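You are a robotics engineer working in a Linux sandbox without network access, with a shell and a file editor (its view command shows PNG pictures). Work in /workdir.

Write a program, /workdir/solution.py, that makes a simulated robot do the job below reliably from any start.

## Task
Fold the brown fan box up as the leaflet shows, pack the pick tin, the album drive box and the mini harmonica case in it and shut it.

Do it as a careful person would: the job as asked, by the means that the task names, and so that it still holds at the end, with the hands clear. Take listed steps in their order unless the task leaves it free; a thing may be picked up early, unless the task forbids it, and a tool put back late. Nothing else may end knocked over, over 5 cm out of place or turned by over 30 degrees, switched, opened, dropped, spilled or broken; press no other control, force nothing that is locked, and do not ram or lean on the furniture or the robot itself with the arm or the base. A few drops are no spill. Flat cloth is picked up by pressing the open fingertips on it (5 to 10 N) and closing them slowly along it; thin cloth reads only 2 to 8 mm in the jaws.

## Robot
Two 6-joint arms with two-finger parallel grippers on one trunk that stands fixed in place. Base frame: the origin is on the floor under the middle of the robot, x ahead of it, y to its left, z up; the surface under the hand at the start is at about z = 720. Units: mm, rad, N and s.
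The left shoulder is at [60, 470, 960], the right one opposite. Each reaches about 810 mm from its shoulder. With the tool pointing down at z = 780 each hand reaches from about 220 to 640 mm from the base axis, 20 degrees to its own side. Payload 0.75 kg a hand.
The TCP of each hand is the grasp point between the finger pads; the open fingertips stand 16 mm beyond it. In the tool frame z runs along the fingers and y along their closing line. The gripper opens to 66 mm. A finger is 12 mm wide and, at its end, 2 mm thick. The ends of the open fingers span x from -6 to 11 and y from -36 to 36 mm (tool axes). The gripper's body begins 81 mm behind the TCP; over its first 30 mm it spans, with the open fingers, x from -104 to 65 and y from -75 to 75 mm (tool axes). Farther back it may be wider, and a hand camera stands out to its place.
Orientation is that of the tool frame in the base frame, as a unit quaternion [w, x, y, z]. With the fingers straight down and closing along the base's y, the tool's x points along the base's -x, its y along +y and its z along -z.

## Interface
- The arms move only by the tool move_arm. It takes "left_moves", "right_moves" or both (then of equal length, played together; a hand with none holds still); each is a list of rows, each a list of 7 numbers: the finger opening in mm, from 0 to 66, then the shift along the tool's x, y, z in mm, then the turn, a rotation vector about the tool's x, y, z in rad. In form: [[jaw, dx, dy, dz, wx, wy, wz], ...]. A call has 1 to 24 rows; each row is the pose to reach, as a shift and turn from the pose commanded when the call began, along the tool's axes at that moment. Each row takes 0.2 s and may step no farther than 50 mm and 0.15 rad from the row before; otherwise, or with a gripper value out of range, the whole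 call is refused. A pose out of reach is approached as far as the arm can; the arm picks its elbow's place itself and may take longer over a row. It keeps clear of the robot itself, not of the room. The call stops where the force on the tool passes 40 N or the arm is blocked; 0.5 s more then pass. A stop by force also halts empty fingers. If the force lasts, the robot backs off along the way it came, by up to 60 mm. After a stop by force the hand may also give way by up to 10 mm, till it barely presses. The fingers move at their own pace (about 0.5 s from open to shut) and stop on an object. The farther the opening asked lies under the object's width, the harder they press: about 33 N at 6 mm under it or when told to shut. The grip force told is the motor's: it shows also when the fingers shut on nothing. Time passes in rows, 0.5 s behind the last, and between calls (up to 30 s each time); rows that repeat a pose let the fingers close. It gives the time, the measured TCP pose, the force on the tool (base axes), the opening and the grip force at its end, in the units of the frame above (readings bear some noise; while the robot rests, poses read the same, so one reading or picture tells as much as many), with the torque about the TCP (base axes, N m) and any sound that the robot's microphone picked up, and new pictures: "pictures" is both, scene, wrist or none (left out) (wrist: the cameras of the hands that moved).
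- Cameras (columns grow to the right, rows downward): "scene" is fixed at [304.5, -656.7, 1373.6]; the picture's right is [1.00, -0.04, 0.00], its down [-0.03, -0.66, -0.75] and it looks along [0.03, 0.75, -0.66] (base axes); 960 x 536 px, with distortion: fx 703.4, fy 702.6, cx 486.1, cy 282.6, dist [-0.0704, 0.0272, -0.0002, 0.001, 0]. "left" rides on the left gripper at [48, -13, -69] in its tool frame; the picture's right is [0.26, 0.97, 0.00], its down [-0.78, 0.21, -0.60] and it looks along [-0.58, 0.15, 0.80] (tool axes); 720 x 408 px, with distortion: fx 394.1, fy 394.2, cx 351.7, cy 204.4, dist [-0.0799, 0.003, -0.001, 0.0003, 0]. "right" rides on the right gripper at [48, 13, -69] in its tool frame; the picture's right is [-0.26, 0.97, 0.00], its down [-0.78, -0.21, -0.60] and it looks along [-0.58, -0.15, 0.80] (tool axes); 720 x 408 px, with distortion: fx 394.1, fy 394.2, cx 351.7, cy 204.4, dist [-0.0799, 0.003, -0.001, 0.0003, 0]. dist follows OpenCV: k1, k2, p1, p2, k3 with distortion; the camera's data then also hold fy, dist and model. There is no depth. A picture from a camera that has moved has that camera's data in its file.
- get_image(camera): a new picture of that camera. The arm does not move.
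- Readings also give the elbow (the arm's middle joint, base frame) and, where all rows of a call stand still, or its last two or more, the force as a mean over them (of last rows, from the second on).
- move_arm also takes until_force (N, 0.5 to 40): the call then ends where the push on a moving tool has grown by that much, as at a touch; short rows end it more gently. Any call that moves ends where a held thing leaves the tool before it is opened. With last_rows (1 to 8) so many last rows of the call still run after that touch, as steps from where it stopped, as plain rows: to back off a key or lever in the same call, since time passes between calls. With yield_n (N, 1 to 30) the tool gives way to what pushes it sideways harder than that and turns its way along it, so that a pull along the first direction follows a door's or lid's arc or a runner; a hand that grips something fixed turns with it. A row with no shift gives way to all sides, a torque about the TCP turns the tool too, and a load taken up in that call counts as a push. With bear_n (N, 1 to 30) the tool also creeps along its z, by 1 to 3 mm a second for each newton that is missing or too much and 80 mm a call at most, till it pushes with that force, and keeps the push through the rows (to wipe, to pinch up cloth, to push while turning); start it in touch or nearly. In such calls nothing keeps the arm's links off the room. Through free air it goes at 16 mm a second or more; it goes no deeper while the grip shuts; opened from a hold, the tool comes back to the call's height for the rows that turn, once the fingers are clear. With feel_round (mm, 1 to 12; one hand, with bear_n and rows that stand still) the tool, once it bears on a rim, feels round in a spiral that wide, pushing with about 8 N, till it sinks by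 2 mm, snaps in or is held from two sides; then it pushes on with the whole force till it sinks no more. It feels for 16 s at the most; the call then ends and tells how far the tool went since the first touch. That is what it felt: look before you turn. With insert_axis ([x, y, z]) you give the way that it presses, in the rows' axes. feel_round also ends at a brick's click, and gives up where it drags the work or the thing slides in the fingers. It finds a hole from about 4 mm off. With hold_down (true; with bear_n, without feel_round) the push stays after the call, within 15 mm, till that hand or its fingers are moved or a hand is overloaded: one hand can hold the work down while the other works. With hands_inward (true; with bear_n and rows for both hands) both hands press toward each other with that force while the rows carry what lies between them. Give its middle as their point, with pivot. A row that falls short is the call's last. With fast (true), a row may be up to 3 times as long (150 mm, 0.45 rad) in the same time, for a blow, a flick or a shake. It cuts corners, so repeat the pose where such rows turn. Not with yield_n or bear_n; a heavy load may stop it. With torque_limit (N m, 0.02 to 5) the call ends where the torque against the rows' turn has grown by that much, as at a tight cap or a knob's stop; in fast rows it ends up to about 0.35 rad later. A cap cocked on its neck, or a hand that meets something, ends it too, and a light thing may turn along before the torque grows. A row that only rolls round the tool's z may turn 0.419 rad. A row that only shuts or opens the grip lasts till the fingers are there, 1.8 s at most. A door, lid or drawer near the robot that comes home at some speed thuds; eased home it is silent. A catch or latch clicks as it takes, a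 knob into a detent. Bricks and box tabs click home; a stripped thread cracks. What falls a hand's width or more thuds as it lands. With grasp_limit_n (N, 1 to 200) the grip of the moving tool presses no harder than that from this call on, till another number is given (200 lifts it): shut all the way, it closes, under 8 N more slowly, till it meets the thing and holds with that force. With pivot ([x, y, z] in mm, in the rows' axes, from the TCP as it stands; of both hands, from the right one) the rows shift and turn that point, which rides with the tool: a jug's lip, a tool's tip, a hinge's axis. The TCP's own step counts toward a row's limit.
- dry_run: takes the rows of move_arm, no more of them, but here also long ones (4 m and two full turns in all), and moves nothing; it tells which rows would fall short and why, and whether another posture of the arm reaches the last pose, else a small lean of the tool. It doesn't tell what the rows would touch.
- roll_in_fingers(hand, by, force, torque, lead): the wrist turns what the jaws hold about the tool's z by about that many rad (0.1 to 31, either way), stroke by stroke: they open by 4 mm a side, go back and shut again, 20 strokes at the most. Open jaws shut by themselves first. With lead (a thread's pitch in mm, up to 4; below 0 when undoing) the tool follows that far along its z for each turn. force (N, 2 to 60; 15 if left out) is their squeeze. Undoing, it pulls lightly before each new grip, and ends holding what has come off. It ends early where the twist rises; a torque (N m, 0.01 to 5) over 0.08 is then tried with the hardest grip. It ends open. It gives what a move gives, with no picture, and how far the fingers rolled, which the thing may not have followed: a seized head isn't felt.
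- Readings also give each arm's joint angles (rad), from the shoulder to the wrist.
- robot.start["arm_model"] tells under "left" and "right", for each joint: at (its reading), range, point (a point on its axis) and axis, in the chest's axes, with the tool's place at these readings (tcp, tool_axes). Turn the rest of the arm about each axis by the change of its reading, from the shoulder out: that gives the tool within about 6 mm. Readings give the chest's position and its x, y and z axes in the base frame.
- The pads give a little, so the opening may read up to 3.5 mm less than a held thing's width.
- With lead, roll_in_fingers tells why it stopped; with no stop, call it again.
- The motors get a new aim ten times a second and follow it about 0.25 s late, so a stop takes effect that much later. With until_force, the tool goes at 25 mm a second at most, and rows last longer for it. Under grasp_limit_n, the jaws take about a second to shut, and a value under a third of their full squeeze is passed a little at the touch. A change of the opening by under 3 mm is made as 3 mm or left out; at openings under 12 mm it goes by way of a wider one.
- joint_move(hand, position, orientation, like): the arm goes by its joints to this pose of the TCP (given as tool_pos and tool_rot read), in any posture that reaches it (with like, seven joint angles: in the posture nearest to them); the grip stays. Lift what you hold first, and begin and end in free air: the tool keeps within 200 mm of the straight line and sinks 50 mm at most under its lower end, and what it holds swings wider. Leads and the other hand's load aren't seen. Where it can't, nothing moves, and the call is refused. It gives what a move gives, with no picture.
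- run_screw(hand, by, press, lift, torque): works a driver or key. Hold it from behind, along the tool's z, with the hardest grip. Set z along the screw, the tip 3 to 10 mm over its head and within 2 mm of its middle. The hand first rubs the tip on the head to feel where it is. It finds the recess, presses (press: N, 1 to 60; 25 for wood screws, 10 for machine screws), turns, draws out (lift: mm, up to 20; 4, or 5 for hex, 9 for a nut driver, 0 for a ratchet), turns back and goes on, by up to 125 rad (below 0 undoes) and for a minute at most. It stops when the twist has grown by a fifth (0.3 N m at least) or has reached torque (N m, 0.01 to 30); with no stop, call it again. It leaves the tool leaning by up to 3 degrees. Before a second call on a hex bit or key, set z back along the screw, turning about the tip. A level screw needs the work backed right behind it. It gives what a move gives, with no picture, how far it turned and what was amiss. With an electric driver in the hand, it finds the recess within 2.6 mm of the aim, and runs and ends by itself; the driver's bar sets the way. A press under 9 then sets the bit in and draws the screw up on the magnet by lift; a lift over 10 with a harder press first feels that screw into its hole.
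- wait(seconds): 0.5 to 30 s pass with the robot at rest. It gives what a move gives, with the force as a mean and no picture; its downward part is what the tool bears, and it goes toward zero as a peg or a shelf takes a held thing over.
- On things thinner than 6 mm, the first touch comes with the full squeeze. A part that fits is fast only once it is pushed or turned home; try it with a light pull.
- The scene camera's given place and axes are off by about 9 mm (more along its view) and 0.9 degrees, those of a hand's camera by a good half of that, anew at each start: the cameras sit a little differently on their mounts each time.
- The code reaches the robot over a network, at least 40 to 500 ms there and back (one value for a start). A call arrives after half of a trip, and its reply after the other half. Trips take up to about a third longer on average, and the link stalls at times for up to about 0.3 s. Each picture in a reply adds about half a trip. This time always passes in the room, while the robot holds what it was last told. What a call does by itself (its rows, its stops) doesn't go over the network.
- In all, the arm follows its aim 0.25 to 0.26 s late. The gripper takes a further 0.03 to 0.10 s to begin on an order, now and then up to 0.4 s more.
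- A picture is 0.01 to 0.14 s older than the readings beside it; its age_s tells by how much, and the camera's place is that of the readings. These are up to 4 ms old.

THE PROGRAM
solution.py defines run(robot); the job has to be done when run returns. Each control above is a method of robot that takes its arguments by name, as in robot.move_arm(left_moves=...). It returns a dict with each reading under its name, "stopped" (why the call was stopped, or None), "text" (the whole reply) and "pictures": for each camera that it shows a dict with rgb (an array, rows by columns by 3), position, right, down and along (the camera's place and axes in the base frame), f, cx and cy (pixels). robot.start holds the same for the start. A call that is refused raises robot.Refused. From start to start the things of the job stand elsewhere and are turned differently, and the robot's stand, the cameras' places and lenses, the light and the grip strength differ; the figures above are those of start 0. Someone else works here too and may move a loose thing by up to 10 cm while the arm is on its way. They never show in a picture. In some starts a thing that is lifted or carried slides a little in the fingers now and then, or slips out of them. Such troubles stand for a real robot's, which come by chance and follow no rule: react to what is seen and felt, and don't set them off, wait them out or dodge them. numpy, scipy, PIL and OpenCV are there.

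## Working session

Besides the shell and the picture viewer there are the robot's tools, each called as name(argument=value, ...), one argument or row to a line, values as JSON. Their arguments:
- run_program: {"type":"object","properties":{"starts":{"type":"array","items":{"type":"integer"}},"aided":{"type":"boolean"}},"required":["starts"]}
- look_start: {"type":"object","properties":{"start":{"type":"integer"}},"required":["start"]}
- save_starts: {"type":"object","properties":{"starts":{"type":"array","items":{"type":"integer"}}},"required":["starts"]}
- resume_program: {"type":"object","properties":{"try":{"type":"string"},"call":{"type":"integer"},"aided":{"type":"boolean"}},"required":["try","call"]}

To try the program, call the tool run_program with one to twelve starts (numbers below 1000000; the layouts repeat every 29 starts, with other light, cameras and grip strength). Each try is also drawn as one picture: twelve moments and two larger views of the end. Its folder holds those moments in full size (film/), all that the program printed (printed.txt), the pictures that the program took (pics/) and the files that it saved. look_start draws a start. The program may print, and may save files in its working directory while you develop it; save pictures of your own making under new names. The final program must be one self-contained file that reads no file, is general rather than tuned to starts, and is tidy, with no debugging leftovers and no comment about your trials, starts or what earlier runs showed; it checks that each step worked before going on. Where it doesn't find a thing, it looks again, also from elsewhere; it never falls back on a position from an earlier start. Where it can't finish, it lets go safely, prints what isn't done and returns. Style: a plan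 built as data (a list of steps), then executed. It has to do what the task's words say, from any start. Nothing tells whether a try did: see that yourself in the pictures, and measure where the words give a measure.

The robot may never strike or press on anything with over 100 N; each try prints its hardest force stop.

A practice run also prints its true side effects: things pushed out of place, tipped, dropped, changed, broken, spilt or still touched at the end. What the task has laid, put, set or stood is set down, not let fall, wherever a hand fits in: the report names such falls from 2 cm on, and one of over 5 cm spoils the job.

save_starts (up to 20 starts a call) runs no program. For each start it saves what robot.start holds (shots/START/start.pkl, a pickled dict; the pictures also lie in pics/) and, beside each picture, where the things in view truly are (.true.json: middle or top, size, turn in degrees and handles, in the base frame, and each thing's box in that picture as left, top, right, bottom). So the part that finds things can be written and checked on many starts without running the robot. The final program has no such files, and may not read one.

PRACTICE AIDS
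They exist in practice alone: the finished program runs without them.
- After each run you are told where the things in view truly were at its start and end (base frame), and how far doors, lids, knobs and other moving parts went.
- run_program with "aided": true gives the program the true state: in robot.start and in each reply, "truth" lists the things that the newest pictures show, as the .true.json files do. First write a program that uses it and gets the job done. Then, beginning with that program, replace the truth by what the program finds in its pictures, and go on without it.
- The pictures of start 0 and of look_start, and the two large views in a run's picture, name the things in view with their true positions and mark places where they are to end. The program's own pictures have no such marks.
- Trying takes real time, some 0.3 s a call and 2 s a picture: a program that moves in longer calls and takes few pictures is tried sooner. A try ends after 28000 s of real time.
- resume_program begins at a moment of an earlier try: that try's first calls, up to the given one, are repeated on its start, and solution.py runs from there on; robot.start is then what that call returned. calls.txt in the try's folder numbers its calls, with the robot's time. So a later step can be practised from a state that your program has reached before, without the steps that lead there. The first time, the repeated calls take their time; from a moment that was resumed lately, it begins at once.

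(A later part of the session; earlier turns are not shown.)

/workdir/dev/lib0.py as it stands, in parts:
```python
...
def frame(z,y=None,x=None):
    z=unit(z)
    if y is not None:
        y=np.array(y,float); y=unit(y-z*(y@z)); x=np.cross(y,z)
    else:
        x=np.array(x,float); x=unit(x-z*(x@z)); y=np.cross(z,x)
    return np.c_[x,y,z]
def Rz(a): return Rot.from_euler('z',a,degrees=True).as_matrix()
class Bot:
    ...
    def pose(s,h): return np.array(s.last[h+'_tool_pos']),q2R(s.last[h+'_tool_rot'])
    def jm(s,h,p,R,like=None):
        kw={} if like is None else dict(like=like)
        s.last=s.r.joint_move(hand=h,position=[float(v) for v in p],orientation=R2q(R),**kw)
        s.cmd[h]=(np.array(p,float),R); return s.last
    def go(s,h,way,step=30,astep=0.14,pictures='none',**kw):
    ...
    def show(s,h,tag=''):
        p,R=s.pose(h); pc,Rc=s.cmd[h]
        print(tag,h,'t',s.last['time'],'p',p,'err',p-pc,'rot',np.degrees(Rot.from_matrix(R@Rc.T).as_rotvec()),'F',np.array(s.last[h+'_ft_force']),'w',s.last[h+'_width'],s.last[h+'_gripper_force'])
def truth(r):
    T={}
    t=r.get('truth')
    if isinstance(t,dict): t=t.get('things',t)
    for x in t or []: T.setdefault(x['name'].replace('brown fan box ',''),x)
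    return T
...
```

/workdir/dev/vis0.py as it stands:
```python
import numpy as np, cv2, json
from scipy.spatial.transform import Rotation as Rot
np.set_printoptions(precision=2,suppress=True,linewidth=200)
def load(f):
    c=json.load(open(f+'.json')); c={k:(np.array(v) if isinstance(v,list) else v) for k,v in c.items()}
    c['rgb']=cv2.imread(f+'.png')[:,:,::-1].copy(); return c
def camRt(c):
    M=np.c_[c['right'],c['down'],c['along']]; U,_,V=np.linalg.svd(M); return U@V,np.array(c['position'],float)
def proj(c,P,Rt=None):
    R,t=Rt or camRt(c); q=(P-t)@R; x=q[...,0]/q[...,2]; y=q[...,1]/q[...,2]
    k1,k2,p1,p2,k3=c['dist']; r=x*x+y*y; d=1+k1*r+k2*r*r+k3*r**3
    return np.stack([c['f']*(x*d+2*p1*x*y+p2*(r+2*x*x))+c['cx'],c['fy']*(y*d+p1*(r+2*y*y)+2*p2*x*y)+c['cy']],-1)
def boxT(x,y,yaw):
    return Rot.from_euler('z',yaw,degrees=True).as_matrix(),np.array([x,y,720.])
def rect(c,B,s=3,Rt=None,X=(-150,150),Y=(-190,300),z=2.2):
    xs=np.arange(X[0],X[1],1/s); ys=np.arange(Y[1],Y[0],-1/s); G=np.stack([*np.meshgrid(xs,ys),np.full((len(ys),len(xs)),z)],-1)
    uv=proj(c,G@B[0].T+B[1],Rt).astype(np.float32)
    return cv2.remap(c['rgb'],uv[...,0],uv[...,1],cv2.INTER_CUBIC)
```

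View /tmp/m.png

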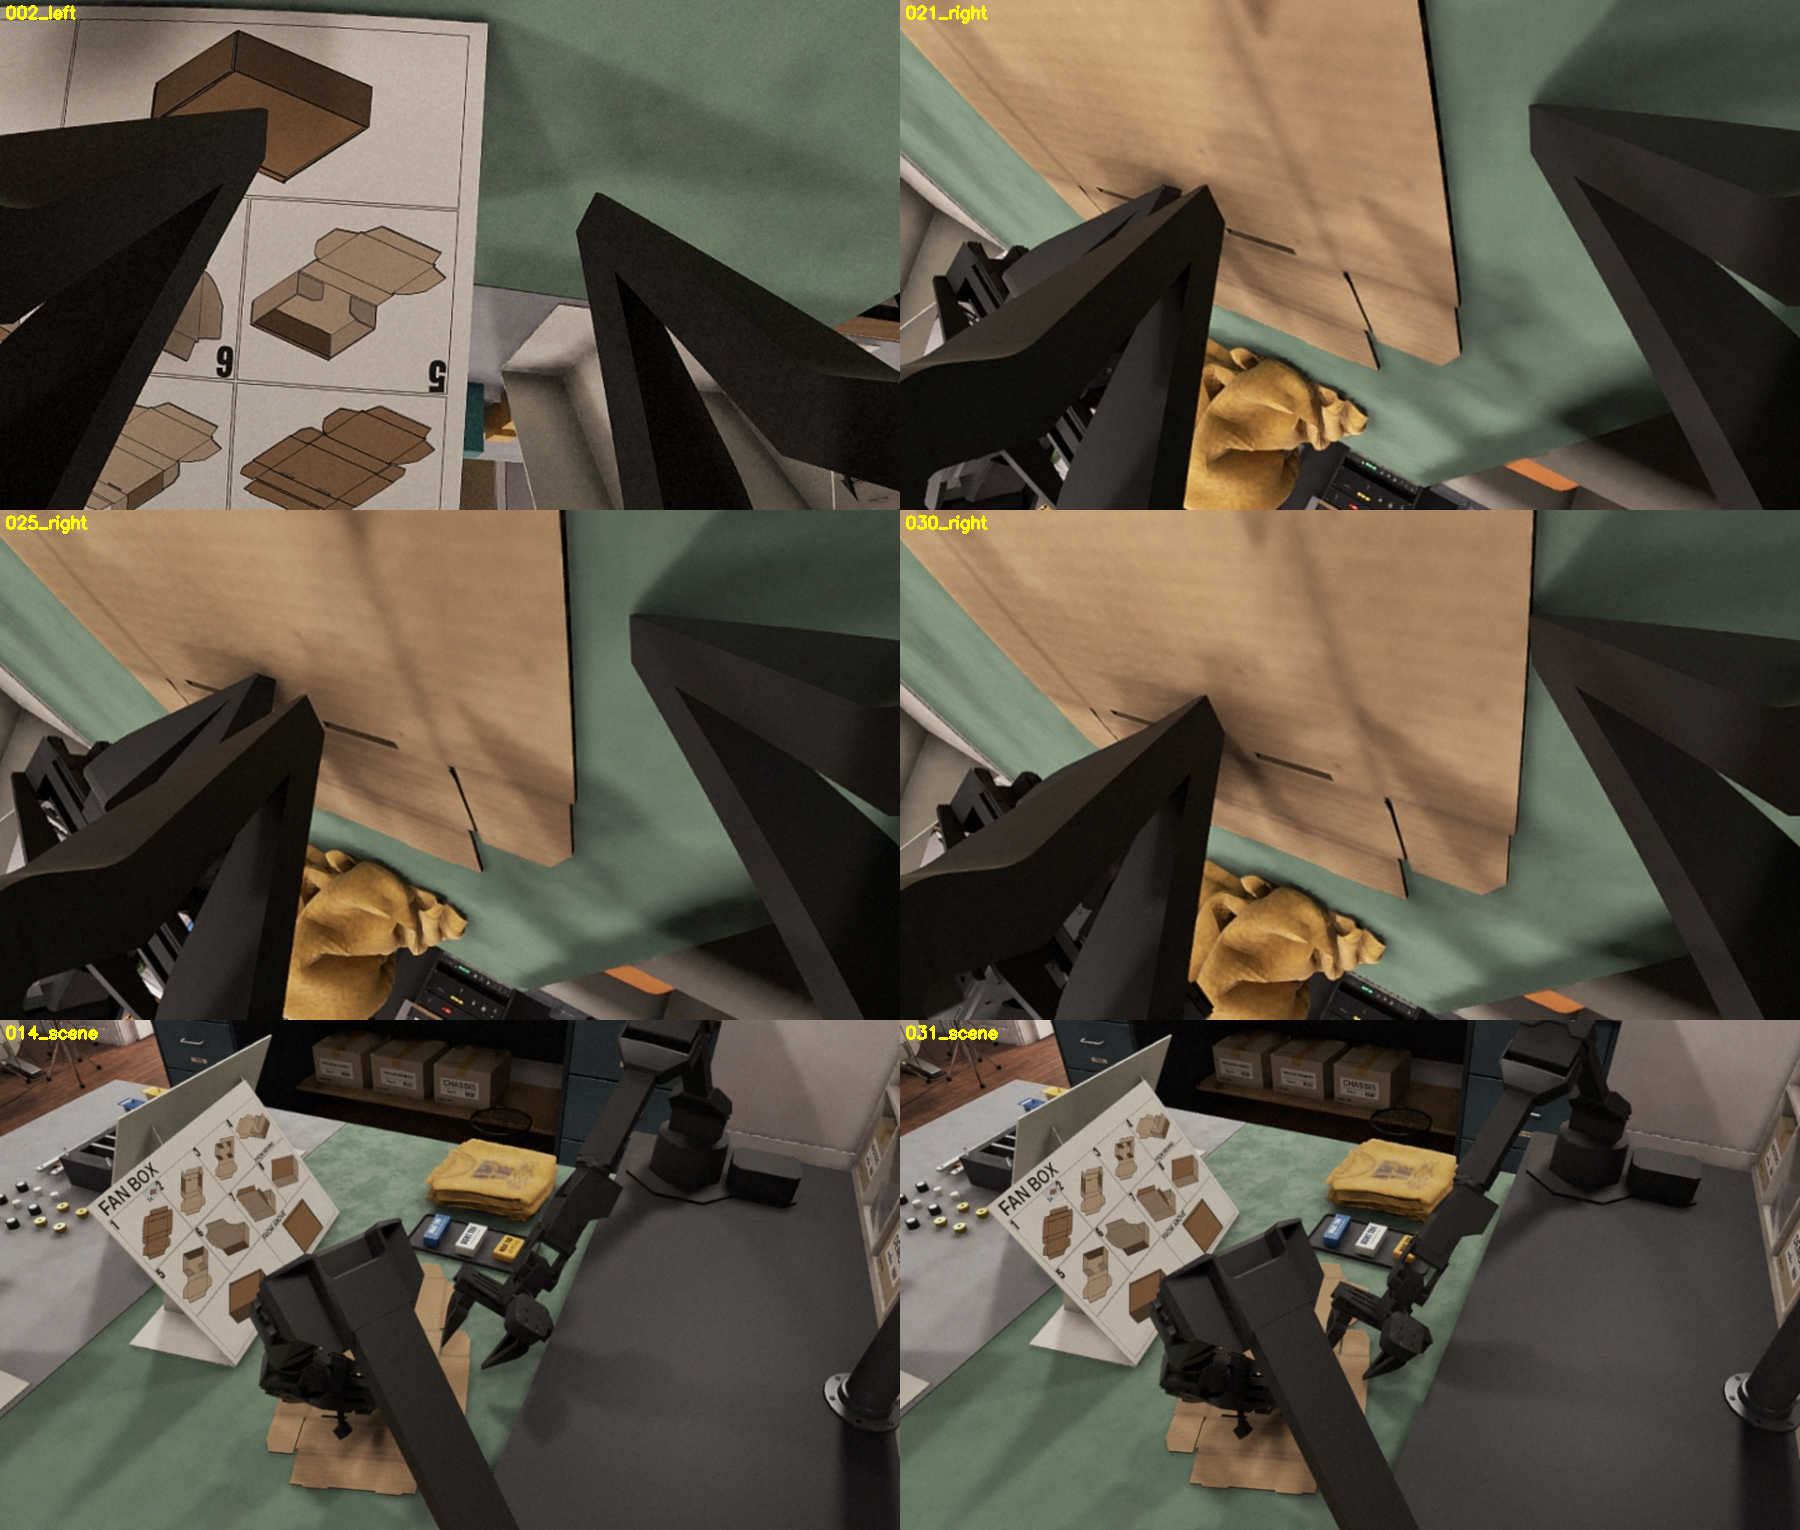

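```bash
cd /workdir/dev; cat > kin.py <<'E'
SIDE={'left':-1,'right':1}
def ry(a): c,s=np.cos(a),np.sin(a); return np.array([[c,0,s],[0,1,0],[-s,0,c]])
def rz(a): c,s=np.cos(a),np.sin(a); return np.array([[c,-s,0],[s,c,0],[0,0,1]])
UP=np.array([59.55,0,300.]); L2=300.; L3=199.7
QLO=np.array([-3.05,-1.81,0.04,-3.05,-1.83,-3.05]); QHI=np.array([3.05,1.22,3.1,3.05,2.19,3.05])
def chain(h,q):
    s=SIDE[h]; S=np.array([60,-470.*s,960]); R1=rz(s*q[0]); R2=R1@ry(q[1]); E=S+R2@UP; R3=R2@ry(q[2]); W=E+R3[:,2]*L2
    R4=R3@rz(s*q[3]); R5=R4@ry(q[4]); R=R5@rz(s*q[5]); p=W+R[:,2]*L3
    axes=np.array([s*R1[:,2],R1[:,1],R1[:,1],s*R3[:,2],R4[:,1],s*R[:,2]]); pts=np.array([S,S,E,W,W,W])
    return p,R,axes,pts
def fk(h,q): return chain(h,q)[:2]
def ik(h,p,R,reach=598):
    s=SIDE[h]; d=p-R[:,2]*L3-np.array([60,-470.*s,960]); q1=s*np.arctan2(d[1],d[0]); r=np.hypot(d[0],d[1]); D=np.hypot(r,d[2]); L1=np.linalg.norm(UP)
    if D>reach or D<150: return None
    a=np.arccos((L1*L1+D*D-L2*L2)/(2*L1*D)); b=np.arccos((L2*L2+D*D-L1*L1)/(2*L2*D)); t=np.arctan2(r,d[2])
    q2=t-a-np.arctan2(UP[0],UP[2]); q3=t+b-q2
    M=(rz(s*q1)@ry(q2+q3)).T@R
    q=np.array([q1,q2,q3,s*np.arctan2(M[1,2],M[0,2]),np.arccos(np.clip(M[2,2],-1,1)),s*np.arctan2(M[2,1],-M[2,0])])
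    return q if np.all(q>QLO) and np.all(q<QHI) else None
def qread(r,h): return np.array(r[h+'_joint angles'])[[0,1,3,4,5,6]]
E
cat > e3.py <<'E'
def run(robot):
    b=Bot(robot); rng=np.random.default_rng(int(robot.start['left_tool_pos'][0]))
    T=truth(robot.start)['brown fan box']; RB=Rz(T['yaw']); c=np.array(T['centre']); c[2]=720
    body=np.array([[x,y,z] for x in(-110,70) for y in(-75,75) for z in(-81,-170)]+[[x,y,16] for x in(-6,11) for y in(-36,36)])
    log=[]
    def ok(h,q):
        p,R=fk(h,q); P=body@R.T+p
        return P[:,2].min()>745 and np.all(P[:,0]<570+0.45*(P[:,2]-720)) and np.all((P[:,0]>215)|(P[:,2]>900)) and np.all((np.abs(P[:,1])<330)|(P[:,2]>850))
    def jmove(h,q0,q1,pictures='none',jaw=66):
        n=int(np.ceil(np.abs(q1-q0).max()/0.03))+1
        P=[fk(h,q0+(q1-q0)*i/n) for i in range(1,n+1)]
        keep=[]; pl,Rl=b.cmd[h]
        for i,(p,R) in enumerate(P):
            if i==n-1 or np.linalg.norm(P[i+1][0]-pl)>45 or Rot.from_matrix(Rl.T@P[i+1][1]).magnitude()>0.135: keep.append((p,R,jaw)); pl,Rl=p,R
        r=b.go(h,keep,step=49,astep=0.149,pictures=pictures)
        log.append(dict(h=h,q0=q0,q1=q1,r={k:v for k,v in r.items()}))
    park={'left':np.array([0.2,-0.3,1.9,0,1.4,0.2]),'right':np.array([0.2,-0.3,1.9,0,1.4,0.2])}
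    for h in park:
        p,R=fk(h,qread(robot.start,h)); print(p-b.pose(h)[0])
        b.jm(h,*fk(h,park[h]),like=list(np.insert(park[h],2,0))); b.show(h)
    for h in park:
        q=park[h]; n=0; s=SIDE[h]
        while n<24:
            t=np.radians(rng.uniform(0,50)); az=np.radians(s*rng.uniform(0,130))
            z=np.array([np.sin(t)*np.cos(az),np.sin(t)*np.sin(az),-np.cos(t)]); R=frame(z,y=[0,1,0])@rz(rng.uniform(-3,3))
            p=c+RB@[rng.uniform(-130,130),rng.uniform(-170,200),rng.uniform(50,150)]
            q1=ik(h,p,R,590)
            if q1 is None or q1[4]<0.35: continue
            cam=p+R@[48,13*s,-69]; al=R@[-0.58,-0.15*s,0.8]
            if al[2]>-0.6: continue
            hit=RB.T@(cam+al*(720-cam[2])/al[2]-c)
            if abs(hit[0])>100 or not -170<hit[1]<200: continue
            if not all(ok(h,q+(q1-q)*u) for u in np.linspace(0.1,1,15)): continue
            jmove(h,q,q1,'wrist'); q=q1; n+=1
            if n%4==0:
                for k in range(3):
                    q1=q+rng.normal(0,1,6)*[.015,.015,.02,.04,.04,.04]
                    if ik(h,*fk(h,q1)) is not None: jmove(h,q,q1,'wrist' if k==2 else 'none'); q=q1
        p,R=b.cmd[h]; b.go(h,[(p+[0,-s*40,120],R)])
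        b.jm(h,*fk(h,park[h]),like=list(np.insert(park[h],2,0)))
    r=robot.get_image(camera='scene')
    pickle.dump(dict(log=log,scene=r,start=robot.start),open('log.pkl','wb'))
E
cat lib0.py kin.py e3.py > ../solution.py
```

```text
(no output)
```

run_program(
  starts=[12,17],
  aided=true,
)

```text
start 12: the program ran to its end; ended at 298 s after 109 calls; force stops 0; side effects: none; picture: runs/005_start12/film.png
truly, at the start (base frame, mm): brown fan box middle [422.0, 25.0, 721.0], turned -159.0 degrees; pick tin middle [321.0, -351.0, 732.0], turned -93.0 degrees; brown fan box inside top [422.0, 24.0, 723.0], turned -159.0 degrees; album drive box middle [395.0, -350.0, 733.0], turned -89.0 degrees; mini harmonica case middle [465.0, -349.0, 734.0], turned -85.0 degrees; merchandise tray middle [393.0, -350.0, 725.0], turned -89.0 degrees; folded tour t-shirt middle [431.0, -541.0, 772.0], turned -90.0 degrees; folded tour t-shirt middle [427.0, -539.0, 751.0], turned -89.0 degrees; folded tour t-shirt middle [427.0, -545.0, 730.0], turned -91.0 degrees; brown fan box right side middle [318.0, -15.0, 721.0], turned to 0.0 degrees (shut 90.0, open 0.0); brown fan box right front ear middle [284.0, 74.0, 721.0], turned to -0.0 degrees (shut 90.0, open 0.0); brown fan box right lid wing middle [395.0, -183.0, 721.0], turned to 0.0 degrees (shut 90.0, open 0.0); brown fan box right back ear middle [352.0, -101.0, 721.0], turned to 0.0 degrees (shut 90.0, open 0.0); brown fan box front wall middle [388.0, 112.0, 721.0], turned to -0.0 degrees (shut 90.0, open 0.0); brown fan box wall top middle [378.0, 138.0, 721.0], turned to -0.0 degrees (shut 90.0, open 0.0); brown fan box back wall middle [455.0, -62.0, 721.0], turned to -0.0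 degrees (shut 90.0, open 0.0)
truly, at the end (base frame, mm): brown fan box middle [422.0, 25.0, 721.0], turned -159.0 degrees; pick tin middle [321.0, -351.0, 732.0], turned -93.0 degrees; brown fan box inside top [422.0, 24.0, 723.0], turned -159.0 degrees; album drive box middle [395.0, -350.0, 733.0], turned -89.0 degrees; mini harmonica case middle [465.0, -349.0, 734.0], turned -85.0 degrees; tour t-shirt middle [370.0, 362.0, 757.0], its own corners (two of the hem, then the upper outer ends) [[360.0, 278.0, 722.0], [343.0, 370.0, 722.0], [471.0, 379.0, 721.0], [295.0, 305.0, 721.0]], the middle of its top edge [439.0, 450.0, 727.0], 17% lying open; folded tour t-shirt middle [431.0, -541.0, 772.0], turned -90.0 degrees; folded tour t-shirt middle [427.0, -539.0, 751.0], turned -89.0 degrees; merchandise tray middle [393.0, -350.0, 725.0], turned -89.0 degrees; folded tour t-shirt middle [427.0, -545.0, 730.0], turned -91.0 degrees; brown fan box right lid wing middle [395.0, -183.0, 721.0], turned to 0.0 degrees (shut 90.0, open 0.0); brown fan box inner wall middle [368.0, 163.0, 721.0], turned to 0.0 degrees (shut 90.0, open 0.0); brown fan box lid flap middle [517.0, -221.0, 721.0], turned to 0.0 degrees (shut 90.0, open 0.0); brown fan box wall top middle [378.0, 138.0, 721.0], turned to -0.0 degrees (shut 90.0, open 0.0); brown fan box left front ear middle [490.0, 154.0, 721.0], turned to -0.0 degrees (shut 90.0, open 0.0); brown fan box lid middle [487.0, -144.0, 721.0], turned to 0.0 degrees (shut 90.0, open 0.0)
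truly, parts that move: brown fan box right side turns from 90 (shut) to 0 (open) degrees: 0 at the start, 0 to 0 on the way, 0 at the end; brown fan box right front ear turns from 90 (shut) to 0 (open) degrees: -0 at the start, -0 to -0 on the way, -0 at the end; brown fan box right lid wing turns from 90 (shut) to 0 (open) degrees: 0 at the start, 0 to 0 on the way, 0 at the end; brown fan box right back ear turns from 90 (shut) to 0 (open) degrees: 0 at the start, 0 to 0 on the way, 0 at the end; brown fan box front wall turns from 90 (shut) to 0 (open) degrees: -0 at the start, -0 to -0 on the way, -0 at the end; brown fan box wall top turns from 90 (shut) to 0 (open) degrees: -0 at the start, -0 to -0 on the way, -0 at the end; brown fan box back wall turns from 90 (shut) to 0 (open) degrees: -0 at the start, -0 to -0 on the way, -0 at the end; brown fan box lid flap turns from 90 (shut) to 0 (open) degrees: 0 at the start, 0 to 0 on the way, 0 at the end
[-0.2 -0.   0.2]
 left t 2.5 p [ 351.   410.3 1051.8] err [ 0.6 -0.8 -5.9] rot [ 0.1  1.2 -0.2] F [ 5.3 -1.5  2.9] w 65.9 0.1
[-0.3  0.2  0. ]
 right t 3.8 p [ 347.6 -410.4 1051.6] err [-2.8  0.7 -6.1] rot [-0.1  1.  -0.1] F [-4.9 -0.4 -3.3] w 65.9 0.2

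start 17: the program ran to its end; ended at 288 s after 108 calls; force stops 0; side effects: none; picture: runs/005_start17/film.png
truly, at the start (base frame, mm): brown fan box middle [441.0, 89.0, 722.0], turned 8.0 degrees; pick tin middle [438.0, -224.0, 732.0], turned 85.0 degrees; brown fan box inside top [441.0, 90.0, 723.0], turned 8.0 degrees; album drive box middle [364.0, -223.0, 733.0], turned 89.0 degrees; mini harmonica case middle [294.0, -222.0, 734.0], turned 94.0 degrees; folded tour t-shirt middle [431.0, -441.0, 772.0], turned -90.0 degrees; folded tour t-shirt middle [427.0, -439.0, 751.0], turned -89.0 degrees; merchandise tray middle [366.0, -223.0, 725.0], turned 89.0 degrees; folded tour t-shirt middle [427.0, -445.0, 730.0], turned -91.0 degrees; brown fan box left side middle [332.0, 72.0, 722.0], turned to 0.0 degrees (shut 90.0, open 0.0); brown fan box left front ear middle [346.0, -21.0, 722.0], turned to -0.0 degrees (shut 90.0, open 0.0); brown fan box left back ear middle [318.0, 164.0, 721.0], turned to 0.0 degrees (shut 90.0, open 0.0); brown fan box front wall middle [455.0, -4.0, 722.0], turned to -0.0 degrees (shut 90.0, open 0.0); brown fan box wall top middle [459.0, -31.0, 722.0], turned to -0.0 degrees (shut 90.0, open 0.0); brown fan box inner wall middle [463.0, -57.0, 722.0], turned to 0.0 degrees (shut 90.0, open 0.0); brown fan box back wall middle [428.0, 181.0, 722.0], turned to 0.2 degrees (shut 90.0, open 0.0)
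truly, at the end (base frame, mm): brown fan box middle [442.0, 91.0, 722.0], turned 8.0 degrees; pick tin middle [438.0, -224.0, 732.0], turned 85.0 degrees; brown fan box inside top [441.0, 93.0, 723.0], turned 8.0 degrees; album drive box middle [364.0, -223.0, 733.0], turned 89.0 degrees; mini harmonica case middle [294.0, -222.0, 734.0], turned 94.0 degrees; folded tour t-shirt middle [431.0, -441.0, 772.0], turned -90.0 degrees; tour t-shirt middle [370.0, 463.0, 757.0], its own corners (two of the hem, then the upper outer ends) [[360.0, 378.0, 722.0], [343.0, 470.0, 722.0], [471.0, 479.0, 721.0], [295.0, 405.0, 721.0]], the middle of its top edge [439.0, 550.0, 727.0], 17% lying open; folded tour t-shirt middle [427.0, -439.0, 751.0], turned -89.0 degrees; folded tour t-shirt middle [427.0, -445.0, 730.0], turned -91.0 degrees; brown fan box lid flap middle [402.0, 353.0, 723.0], turned to 0.0 degrees (shut 90.0, open 0.0); brown fan box lid middle [415.0, 270.0, 722.0], turned to 0.3 degrees (shut 90.0, open 0.0); brown fan box left lid wing middle [315.0, 258.0, 722.0], turned to -0.0 degrees (shut 90.0, open 0.0); merchandise tray middle [366.0, -223.0, 725.0], turned 89.0 degrees; brown fan box right lid wing middle [513.0, 288.0, 722.0], turned to -0.0 degrees (shut 90.0, open 0.0); brown fan box back wall middle [428.0, 183.0, 722.0], turned to 0.1 degrees (shut 90.0, open 0.0); brown fan box left back ear middle [319.0, 166.0, 722.0], turned to 0.0 degrees (shut 90.0, open 0.0)
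truly, parts that move: brown fan box left side turns from 90 (shut) to 0 (open) degrees: 0 at the start, 0 to 0 on the way, -0 at the end; brown fan box left front ear turns from 90 (shut) to 0 (open) degrees: -0 at the start, -0 to -0 on the way, 0 at the end; brown fan box left back ear turns from 90 (shut) to 0 (open) degrees: 0 at the start, 0 to 0 on the way, 0 at the end; brown fan box front wall turns from 90 (shut) to 0 (open) degrees: -0 at the start, -0.1 to -0 on the way, -0.1 at the end; brown fan box wall top turns from 90 (shut) to 0 (open) degrees: -0 at the start, -0 to -0 on the way, 0 at the end; brown fan box inner wall turns from 90 (shut) to 0 (open) degrees: 0 at the start, 0 to 0.1 on the way, 0.1 at the end; brown fan box back wall turns from 90 (shut) to 0 (open) degrees: 0.2 at the start, 0.1 to 0.2 on the way, 0.1 at the end; brown fan box lid flap turns from 90 (shut) to 0 (open) degrees: 0 at the start, 0 to 0 on the way, 0 at the end
[ 0.  -0.1  0.5]
 left t 2.2 p [ 351.3  410.6 1052.9] err [ 0.9 -0.5 -4.8] rot [ 0.2  1.3 -0.1] F [ 5.9 -1.7  3.6] w 65.9 0.1
[0.1 0.7 0.4]
 right t 3.4 p [ 351.8 -410.6 1052.6] err [ 1.4  0.5 -5.1] rot [-0.3  1.1 -0. ] F [5.6 1.8 2.8] w 65.9 0.0
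```

```bash
ls /workdir/runs/*
```

```text
/workdir/runs/003_start4:
calls.txt
film
film.png
pics
printed.txt
solution.py

/workdir/runs/004_start4:
calls.txt
film
film.png
pics
printed.txt
solution.py

/workdir/runs/005_start12:
calls.txt
film
film.png
log.pkl
pics
printed.txt
solution.py

/workdir/runs/005_start17:
calls.txt
film
film.png
log.pkl
pics
printed.txt
solution.py
```

```bash
cd /workdir/dev; cat > an1.py <<'E'
exec(open('lib0.py').read()); exec(open('kin.py').read())
np.set_printoptions(precision=1,suppress=True,linewidth=220)
for s in (12,17):
  L=pickle.load(open(f'../runs/005_start{s}/log.pkl','rb'))['log']
  for h in('left','right'):
    l=[x for x in L if x['h']==h]
    dq=np.array([x['q1']-x['q0'] for x in l])*1e3; e=np.array([qread(x['r'],h)-x['q1'] for x in l])*1e3
    print(s,h)
    for j in range(6):
        big=np.abs(dq[:,j])>60
        A=np.c_[np.sign(dq[big,j]),np.ones(big.sum())]; c=np.linalg.lstsq(A,e[big,j],rcond=None)[0]
        print(j,c,'res',np.std(e[big,j]-A@c).round(1),big.sum())
    if s==12 and h=='left':
        for x,a,b_ in zip(l,dq,e): print(a.round(),b_,x['q1'][1:3]*1e3, np.array(x['r'][h+'_ft_force']))
E
python3 an1.py
```

```text
12 left
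0 [-2.  -1.7] res 1.7 19
1 [-13.9  18.7] res 2.3 22
2 [-7.9  9.5] res 3.7 23
3 [-4.6  0.2] res 4.8 24
4 [-5.1 -0.1] res 3.1 25
5 [-4.9 -3.8] res 5.0 24
[ 594. 1130. -517. 1159. -733. -422.] [-2.3  2.9 17.9 -8.8  3.3 -1.1] [ 830.1 1383.1] [-4.   5.3  2.5]
[ -56.   55. -294. -361.   -4. 3214.] [  2.1   9.3  14.3   3.2  -1.8 -10.7] [ 884.7 1088.7] [-7.5  6.7  2.4]
[  257.     8.    28.  -860.   317. -1471.] [-3.8  9.7  2.8  5.8 -0.4  4.5] [ 892.3 1116.2] [0.3 0.4 1.7]
[ -207.  -199.   126.    39.   141. -4446.] [ 2.8 37.1  3.7 -0.3 -3.7  0.5] [ 692.9 1242.3] [ 4.6 -4.8 -3. ]
[ -8. -14.   8.  -0.  39.  26.] [  3.9  32.7   8.1  -1.1 -11.9  -2.8] [ 679.3 1249.9] [ 7.3 -7.4 -2.9]
[-15. -15.   8.  29. -25. -27.] [ 3.  35.9  4.3 -8.5  3.3  1.4] [ 664.1 1257.7] [ 7.9 -7.5 -2.4]
[-11.  12.  -7.   1.   7. -33.] [-0.1 19.8 14.5  1.  -3.5  1.3] [ 676.2 1250.5] [-3.2  1.9 -0.8]
[-184. -306.  764.  905. -771. 6000.] [  0.6  29.4   1.    9.    6.  -23. ] [ 370.6 2015. ] [ 6.8 -3.6 -4.5]
[   82.   323.  -501.  -123.   457. -1686.] [-4.4  6.3 15.4  1.8 -5.6 -1.8] [ 693.7 1513.6] [-5.7  4.7  2.7]
[  196.  -280.   540.   657.  -474. -1497.] [ -5.8  31.1  -0.1 -11.3   7.2   8.3] [ 413.9 2053.1] [ 4.6 -4.2 -4.9]
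[ -279.   140.  -634. -1300.   747. -2766.] [ 1.3  4.9 16.4  4.8 -7.2 -2.9] [ 554.1 1419.6] [-6.9  4.7  0.4]
[-15.   7. -15. -63.  -7. -47.] [-0.1  6.2 16.4  4.5  0.2 -2.3] [ 560.8 1404.6] [-5.8  3.4  0.9]
[-10.  -9.  16. -15.  41.  47.] [ 4.6 15.5  1.5 -1.5 -5.9  0. ] [ 551.5 1420.5] [ 1.3 -1.6  0.8]
[ 26.   5.  30.  38.  38. -38.] [ 0.9 10.8  1.3 -8.6 -7.2  5.2] [ 556.2 1450.7] [ 1.4 -1.1  0.6]
[ 269.  150. -213.  230. -158. 3874.] [-4.5  5.9 17.5  1.1  1.3 -9.6] [ 706.1 1237.5] [-4.2  6.1  1.9]
[   2. -365.  783.  418. -589. -219.] [ -4.3  30.9  -8.3 -10.5  12.3  -1.7] [ 341.1 2020.3] [ 4.5 -4.6 -4.6]
[  215.   633.  -935. -1170.    45.  1448.] [-1.1  5.1 18.1  6.9  2.3 -4.5] [ 973.9 1084.9] [-3.9  8.1  3.4]
[ -24. -323.  331.  328.  552.  651.] [ 3.5 31.2  8.3 -1.6 -9.1 -5. ] [ 650.8 1415.7] [ 3.5 -7.  -4.4]
[-18.   6.   3. -17. -21. -22.] [ 0.1 24.1  5.6  6.6  9.4 -2.3] [ 656.9 1418.4] [ 0.7 -1.  -1.5]
[-24. -10. -14. -95.  13.  -8.] [-1.1 33.9 14.2  5.8 -3.6  3.7] [ 647.1 1404.8] [ 0.   0.6 -3.3]
[ 29. -16.  15. -16. -12.  20.] [-2.4 34.3  1.4  6.6  1.3 -7.3] [ 630.7 1419.6] [ 5.2 -9.2 -3.4]
[ -50.  -90.  264.  224. -310. -400.] [  4.7  30.2   2.7 -12.9   2.6  11.3] [ 540.8 1683.3] [ 4.4 -7.8 -4.3]
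[-118.  277. -579.   26.  411. -360.] [-1.   1.8 22.  -3.4 -3.3  1.5] [ 818.2 1104. ] [-6.1  7.1  0.2]
[  110.  -266.   664.   573.  -470. -1645.] [-4.7 30.7  1.8 -5.5  5.7  4.5] [ 552.3 1768.2] [ 4.7 -6.1 -3.8]
[-159. -142.  213. -403. -106. -110.] [-3.2 32.2 -3.9 13.1  6.9 -5.3] [ 409.8 1980.9] [ 4.6 -4.9 -3.7]
[ 5. -7. -1. -6. 60. 22.] [-6.  28.1  3.1 -0.3 -6.1 -7.5] [ 402.9 1979.9] [ 4.4 -4.8 -5.4]
[ 17. -15.  -4. -44.   1. -24.] [-2.  29.2  7.  -0.5 -2.2  4. ] [ 387.8 1976. ] [ 2.5 -2.8 -4.7]
[ -9. -29.   7.  -9.  67.   4.] [ -0.1  32.   -0.    5.8  -2.1 -11.5] [ 359. 1983.] [ 3.5 -5.2 -3.7]
[ -133.   408.  -777.   -60.   501. -2919.] [ 2.3  7.6 13.8  0.3 -4.4  3.8] [ 767.4 1206.2] [-7.3  5.8  2. ]
[ 251.  -74.  274.  421. -299. 2709.] [-4.4 34.4  3.3 -0.5  2.2 -4.8] [ 693.6 1480.7] [ 6.  -6.5 -4.3]
[-195. -287.  376.  119.   80. -496.] [-1.7 29.3  3.9 -2.6 -8.5 -2.4] [ 406.7 1857.1] [ 4.9 -4.3 -4.4]
[-184.  596. -814.  200.  350. 1709.] [ 3.2  4.8 15.6 -4.  -2.3 -8.8] [1002.2 1043.4] [-7.3  4.2  2.6]
[ 12.  14.  30. -36.  89.  58.] [-4.1  6.5  5.8  1.1 -6.6 -6.9] [1016.5 1073.2] [1.  0.5 1. ]
[ 19.  -4. -10.   6.  58. -11.] [-1.6 10.9 16.2 -7.3 -7.  -1.9] [1012.1 1062.8] [-6.5  3.8  2. ]
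[  8.   0.  12.  17.  23. -23.] [-4.8 10.5  5.  -3.7 -9.1 -4.4] [1012.5 1075. ] [ 2.3 -0.3  1.2]
[  213.  -242.    62.  -679.  -349. -4086.] [-3.  35.7  7.9  1.2 -1.6 -4.7] [ 770.3 1137.1] [ 9.  -8.4 -2.7]
[ -38. -116.  536. 1138. -589. 3061.] [ 0.4 35.2 -1.1 -8.   9.  -2.6] [ 653.8 1673.1] [ 6.2 -5.5 -5.1]
[ 203.  308. -694. -849.  174. 1335.] [-3.   3.7 23.   5.2 -6.2 -7.5] [961.3 979. ] [-5.9  8.6  2.3]
[-370. -306.  399.  183.  502.  359.] [ -1.3  36.1   1.5  -2.3  -7.6 -10.5] [ 654.9 1377.5] [ 8.2 -5.5 -2.9]
[-23.  16. -12.  45.  -8. -15.] [  0.8  19.9   9.2 -12.4   1.1   1.4] [ 671.1 1365.8] [ 0.9 -0.3 -1.2]
[  2.  13.  27. -20. -16.  -3.] [-0.9  6.7 -4.7 -1.1  6.8 -0.8] [ 684.3 1392.7] [1.5 0.  2.3]
[ 17. -34. -27.  34.   7. -15.] [-1.9 38.6  9.1 -7.1  0.3  2.1] [ 650.4 1365.9] [ 2.5 -2.  -4. ]
12 right
0 [-2.3 -0.6] res 1.7 21
1 [-15.2  21.3] res 2.5 18
2 [-8.2  8.1] res 4.2 20
3 [-4.4 -0.9] res 6.0 25
4 [-3.3 -1. ] res 4.4 25
5 [-5.8 -0.2] res 6.1 26
17 left
0 [-1.9  0.3] res 2.3 19
1 [-12.1  18.5] res 4.5 23
2 [-9.9  5.3] res 5.1 22
3 [-6.8 -1.2] res 5.7 19
4 [-3.5  1.9] res 3.5 22
5 [-5.   0.4] res 4.5 27
17 right
0 [-2.  -0.3] res 2.8 18
1 [-16.4  23. ] res 4.2 20
2 [-8.5  7.1] res 7.3 23
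3 [-4.8  1. ] res 4.9 22
4 [-2.6  0.3] res 5.1 28
5 [-4.2 -1.6] res 4.2 26
```

```bash
cd /workdir/dev; cat > fit0.py <<'E'
from vis0 import *
import pickle
from scipy.optimize import least_squares
HALF=np.array([(0,-168.5),(30,-168.5),(32,-171),(62,-171),(64,-168.5),(82,-168.5),(82,-117),(86,-117),(86,-69),(88.5,-66),(88.5,-124),(124,-124),(133,-108),(133,-66),(134.5,-66),(134.5,66),(133,66),(133,104),(124,120),(88.5,120),(88.5,66),(86,69),(86,117),(82,117),(82,122),(96,126),(110,142),(118,170),(118,225),(82,240),(82,245),(78,245),(66,285),(0,285)],float)
SLOT=np.array([(30,-64),(30,-60),(66,-60),(66,-64)],float)
def samples(half,slot,step=3):
    P=[];N=[];I=[]
    for sg in(1,-1):
      for k,(poly,cl) in enumerate(((half,0),(slot,1))):
        n=len(poly)
        for i in range(n-1+cl):
            a,b=poly[i],poly[(i+1)%n]; L=np.linalg.norm(b-a)
            if L<4.5: continue
            d=(b-a)/L; m=max(1,int((L-3)/step))
            for u in (1.5+(L-3)*(np.arange(m)+.5)/m):
                P.append([*( (a+d*u)*[sg,1]),2.2]); N.append([d[1]*sg,-d[0],0]); I.append((k,i,u/L,sg))
    return np.array(P),np.array(N),I
def chans(rgb):
    f=cv2.GaussianBlur(rgb.astype(np.float32),(0,0),0.7); r,g,b=f[...,0],f[...,1],f[...,2]
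    return r,np.log((r+4)/(g+4)),g
def bil(im,uv): return cv2.remap(im,uv[...,0].astype(np.float32),uv[...,1].astype(np.float32),cv2.INTER_LINEAR,borderMode=cv2.BORDER_CONSTANT,borderValue=float('nan'))
def find(c,ch,P,N,Rt,rng):
    uv=proj(c,P,Rt); q=(P-Rt[1])@Rt[0]; T=np.cross(N,[0,0,1.]); t=proj(c,P+T*.5,Rt)-uv; t/=np.linalg.norm(t,axis=1)[:,None]; n=np.c_[t[:,1],-t[:,0]]
    n*=np.sign(((proj(c,P+N*.5,Rt)-uv)*n).sum(1))[:,None]
    ok=(q[:,2]>30)&(np.abs(q[:,0])<1.1*q[:,2])&(np.abs(q[:,1])<.7*q[:,2])
    s=np.arange(-rng-9,rng+9.01,.5); G=uv[:,None]+n[:,None]*s[None,:,None]; G[~ok]=-50
    r,k,g=[bil(x,G) for x in ch]; m=len(s); I=np.arange(18,m-18)
    grad=np.log((r[:,I-2]+8)/(r[:,I+2]+8))
    card=(k[:,I-5]>0.1)&(r[:,I-5]>60)
    green=np.stack([(k[:,I+j]<-0.08)&(g[:,I+j]>38) for j in(4,8,12,17)]).any(0)
    sc=np.nan_to_num(np.where(card&green,r[:,I-2]-r[:,I+2],0))*(1-0.3*(s[I]/rng)**2)
    j=sc.argmax(1); a=np.arange(len(j)); good=ok&(sc[a,j]>12)&(j>0)&(j<len(I)-1)
    d=np.nan_to_num(r[:,I-2]-r[:,I+2]); j=np.clip(j,1,len(I)-2); y0,y1,y2=d[a,j-1],d[a,j],d[a,j+1]
    off=np.clip(np.nan_to_num(.5*(y0-y2)/(y0-2*y1+y2-1e-6)),-1,1)
    return good,uv+n*(s[I][j]+off*.5)[:,None],n
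def pert(Rt,x): return Rot.from_rotvec(x[:3]).as_matrix()@Rt[0],Rt[1]+x[3:]
def fit(c,Rt0,P,N,rngs=(45,35,25,16,10,6,4,3)):
    ch=chans(c['rgb']); x=np.zeros(6); sig=np.array([.04]*3+[10.]*3)
    for rg in rngs:
        good,uv,n=find(c,ch,P,N,pert(Rt0,x),rg)
        if good.sum()<10: return None
        f=lambda x:np.r_[((proj(c,P[good],pert(Rt0,x))-uv[good])*n[good]).sum(1)/(rg/6),x/sig*1.0]
        s=least_squares(f,x,loss='cauchy',x_scale=sig); x=s.x
    r=f(x)[:-6]*rg/6
    cov=np.linalg.inv(s.jac.T@s.jac)
    return dict(Rt=pert(Rt0,x),x=x,good=good,uv=uv,n=n,rms=np.sqrt(np.mean(r**2)),cov=cov)
def inbox(c,B): R,t=camRt(c); return B[0].T@R,B[0].T@(t-B[1])
if __name__=='__main__':
    P,N,I=samples(HALF,SLOT); out=[]; ims=[]
    for s,B in((12,boxT(422,25,-159)),(17,boxT(441.5,90,8))):
        for x in pickle.load(open(f'../runs/005_start{s}/log.pkl','rb'))['log']:
            c=x['r'].get('pictures',{}).get(x['h'])
            if c is None: continue
            F=fit(c,inbox(c,B),P,N)
            if F is None: print('none'); continue
            print(s,x['h'],F['good'].sum(),round(F['rms'],2),np.degrees(F['x'][:3]),F['x'][3:],np.sqrt(np.diag(F['cov']))[3:])
            out.append((s,x,F))
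    pickle.dump(out,open('/tmp/fits.pkl','wb'))
E
python3 fit0.py | awk 'NR%3==0'
cat > templ.py <<'E'
from fit0 import *
out=pickle.load(open('/tmp/fits.pkl','rb')); S=3.5; acc=0;W=0
for s,x,F in out:
    if F['good'].sum()<120 or F['rms']>1.3: continue
    c=x['r']['pictures'][x['h']]; im=rect(c,(np.eye(3),np.zeros(3)),S,F['Rt']).astype(np.float32)
    xs=np.arange(-150,150,1/S); ys=np.arange(300,-190,-1/S); G=np.stack([*np.meshgrid(xs,ys),np.zeros((len(ys),len(xs)))],-1); d=G-F['Rt'][1]; q=d@F['Rt'][0]
    fm=cv2.morphologyEx((im.max(2)<45).astype(np.uint8),cv2.MORPH_OPEN,np.ones((25,25))); w=(1-cv2.dilate(fm,np.ones((15,15))))*(np.abs(q[...,0])<1.1*q[...,2])*(F['Rt'][1][2]/np.linalg.norm(d,axis=2)**2)**4*1e9
    acc=acc+im*w[...,None]; W=W+w
im=(acc/(W[...,None]+1e-9)).clip(0,255).astype(np.uint8)
for poly in(HALF,SLOT): cv2.polylines(im,[np.c_[(poly[:,0]+150)*S,(300-poly[:,1])*S].round().astype(int)],False,(255,0,0),1)
cv2.imwrite('/tmp/m.png',im[:,:,::-1])
E
python3 templ.py
```

```text
12 left 92 0.42 [-2.19 29.02 -9.1 ] [   1.01    5.19 -116.6 ] [10.05 14.41  0.55]
12 left 185 1.04 [-0.56  2.04 -5.46] [10.63  4.79  1.09] [0.78 0.16 0.37]
12 left 145 0.79 [-0.99  0.59 -4.88] [5.59 1.94 0.65] [0.49 0.45 0.49]
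12 left 140 0.77 [-1.14  2.87 -5.52] [-2.78 -1.69 -3.04] [0.48 0.25 0.68]
12 left 129 0.85 [-1.3   1.15 -4.79] [ 2.82 -4.8   4.28] [1.19 0.24 0.55]
12 left 81 0.69 [ 0.01  2.3  -5.29] [-5.22 -0.34 -1.49] [0.36 0.21 0.41]
12 left 145 0.65 [-0.88  0.69 -4.77] [7.48 2.9  2.49] [0.28 0.34 0.43]
12 left 85 1.04 [-0.31  0.2  -4.33] [ -7.17  -4.09 -11.57] [1.06 0.48 1.52]
12 left 60 0.34 [ 0.    3.44 -5.  ] [-0.29 -5.56 -5.39] [0.89 0.46 1.01]
12 left 133 0.68 [ 0.45 -0.58 -3.59] [-9.09 -9.87 -7.43] [1.56 0.71 0.75]
12 right 124 0.48 [1.4  0.71 2.51] [ 3.34 -5.19  6.9 ] [1.61 0.51 0.69]
12 right 110 0.92 [2.49 0.86 1.96] [ 4.36  0.33 -4.88] [0.3  0.19 0.77]
12 right 107 1.14 [0.87 2.12 1.63] [ 2.86  4.84 -4.37] [0.13 0.17 0.88]
12 right 64 0.96 [ 1.2  -0.07  1.4 ] [ 7.19 -0.84  1.18] [0.4  0.18 0.15]
12 right 76 0.63 [3.18 3.79 6.43] [38.77  0.64 -9.76] [1.81 1.41 1.27]
12 right 55 1.17 [ 0.83 -0.28  1.91] [0.67 4.8  1.45] [0.53 1.38 0.53]
12 right 128 0.8 [0.19 0.44 1.79] [-5.69 -6.53  5.69] [1.16 0.47 0.46]
12 right 116 0.51 [1.48 0.53 2.16] [  7.75 -11.29   3.53] [0.67 0.43 0.56]
12 right 90 1.06 [0.69 0.71 1.87] [-3.57  2.59  5.78] [0.18 0.24 0.54]
12 right 75 0.46 [-0.67 -0.33  1.26] [-6.4  -8.91  2.81] [0.46 0.54 0.81]
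17 left 114 1.14 [-3.87  0.93  1.44] [-0.56  3.97  4.56] [0.23 0.17 0.32]
17 left 225 0.77 [-3.14  1.62  3.18] [ 1.72  2.82 -3.11] [0.19 0.12 0.48]
17 left 239 0.62 [-4.06  1.53  1.83] [ 6.22  3.19 -4.47] [0.39 0.21 0.51]
17 left 133 0.72 [-2.61 -1.88  3.58] [ 1.78  5.87 -4.41] [1.67 0.24 1.59]
17 left 82 0.49 [ -3.72 -13.21   1.05] [-38.31   7.09  -7.16] [4.58 0.82 3.4 ]
17 left 138 0.91 [-0.15  4.1   1.52] [ 7.62  4.84 -6.38] [0.7  0.66 0.27]
17 left 94 0.74 [-2.23  3.18  2.25] [ 8.01  5.39 -1.6 ] [0.25 1.07 0.5 ]
17 left 206 0.8 [-2.94  0.32  3.47] [ 3.63  2.88 -3.  ] [0.12 0.25 0.38]
17 left 170 0.84 [-3.2   2.13  2.89] [ 6.13  2.14 -3.48] [0.23 0.15 0.27]
17 left 162 1.33 [-2.25  1.72  2.54] [ 0.17  4.   -1.22] [0.26 0.43 0.44]
17 right 158 0.86 [-3.95 -0.04  1.47] [ 4.2  -1.41  0.61] [0.34 0.23 0.35]
17 right 27 0.28 [-2.97  0.22  2.76] [-15.32  -4.22 -24.94] [8.68 2.67 3.49]
17 right 86 0.65 [-3.54  0.56  2.58] [  3.62  -0.72 -10.7 ] [1.16 0.35 0.4 ]
17 right 107 0.91 [-3.74 -2.46  0.79] [ 3.23 -3.33 -5.82] [0.97 1.02 0.64]
17 right 180 0.44 [-3.86  0.25  2.16] [-0.24  1.91 -1.95] [0.62 0.15 0.13]
17 right 86 0.54 [-3.85 -2.96  3.28] [ -5.84   4.47 -12.83] [1.01 0.76 1.6 ]
17 right 88 0.45 [-3.    1.3   2.74] [-0.64  2.52 -2.48] [0.79 0.72 0.2 ]
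17 right 159 0.88 [-2.28  0.38  2.74] [ 2.06  0.1  -1.01] [0.54 0.12 0.68]
17 right 132 0.95 [-2.55  1.05  2.29] [-0.69  1.74 -0.5 ] [0.52 0.2  0.29]
17 right 88 0.67 [-3.34  1.71  3.16] [-0.02  2.13 -5.36] [0.91 0.51 1.09]
```

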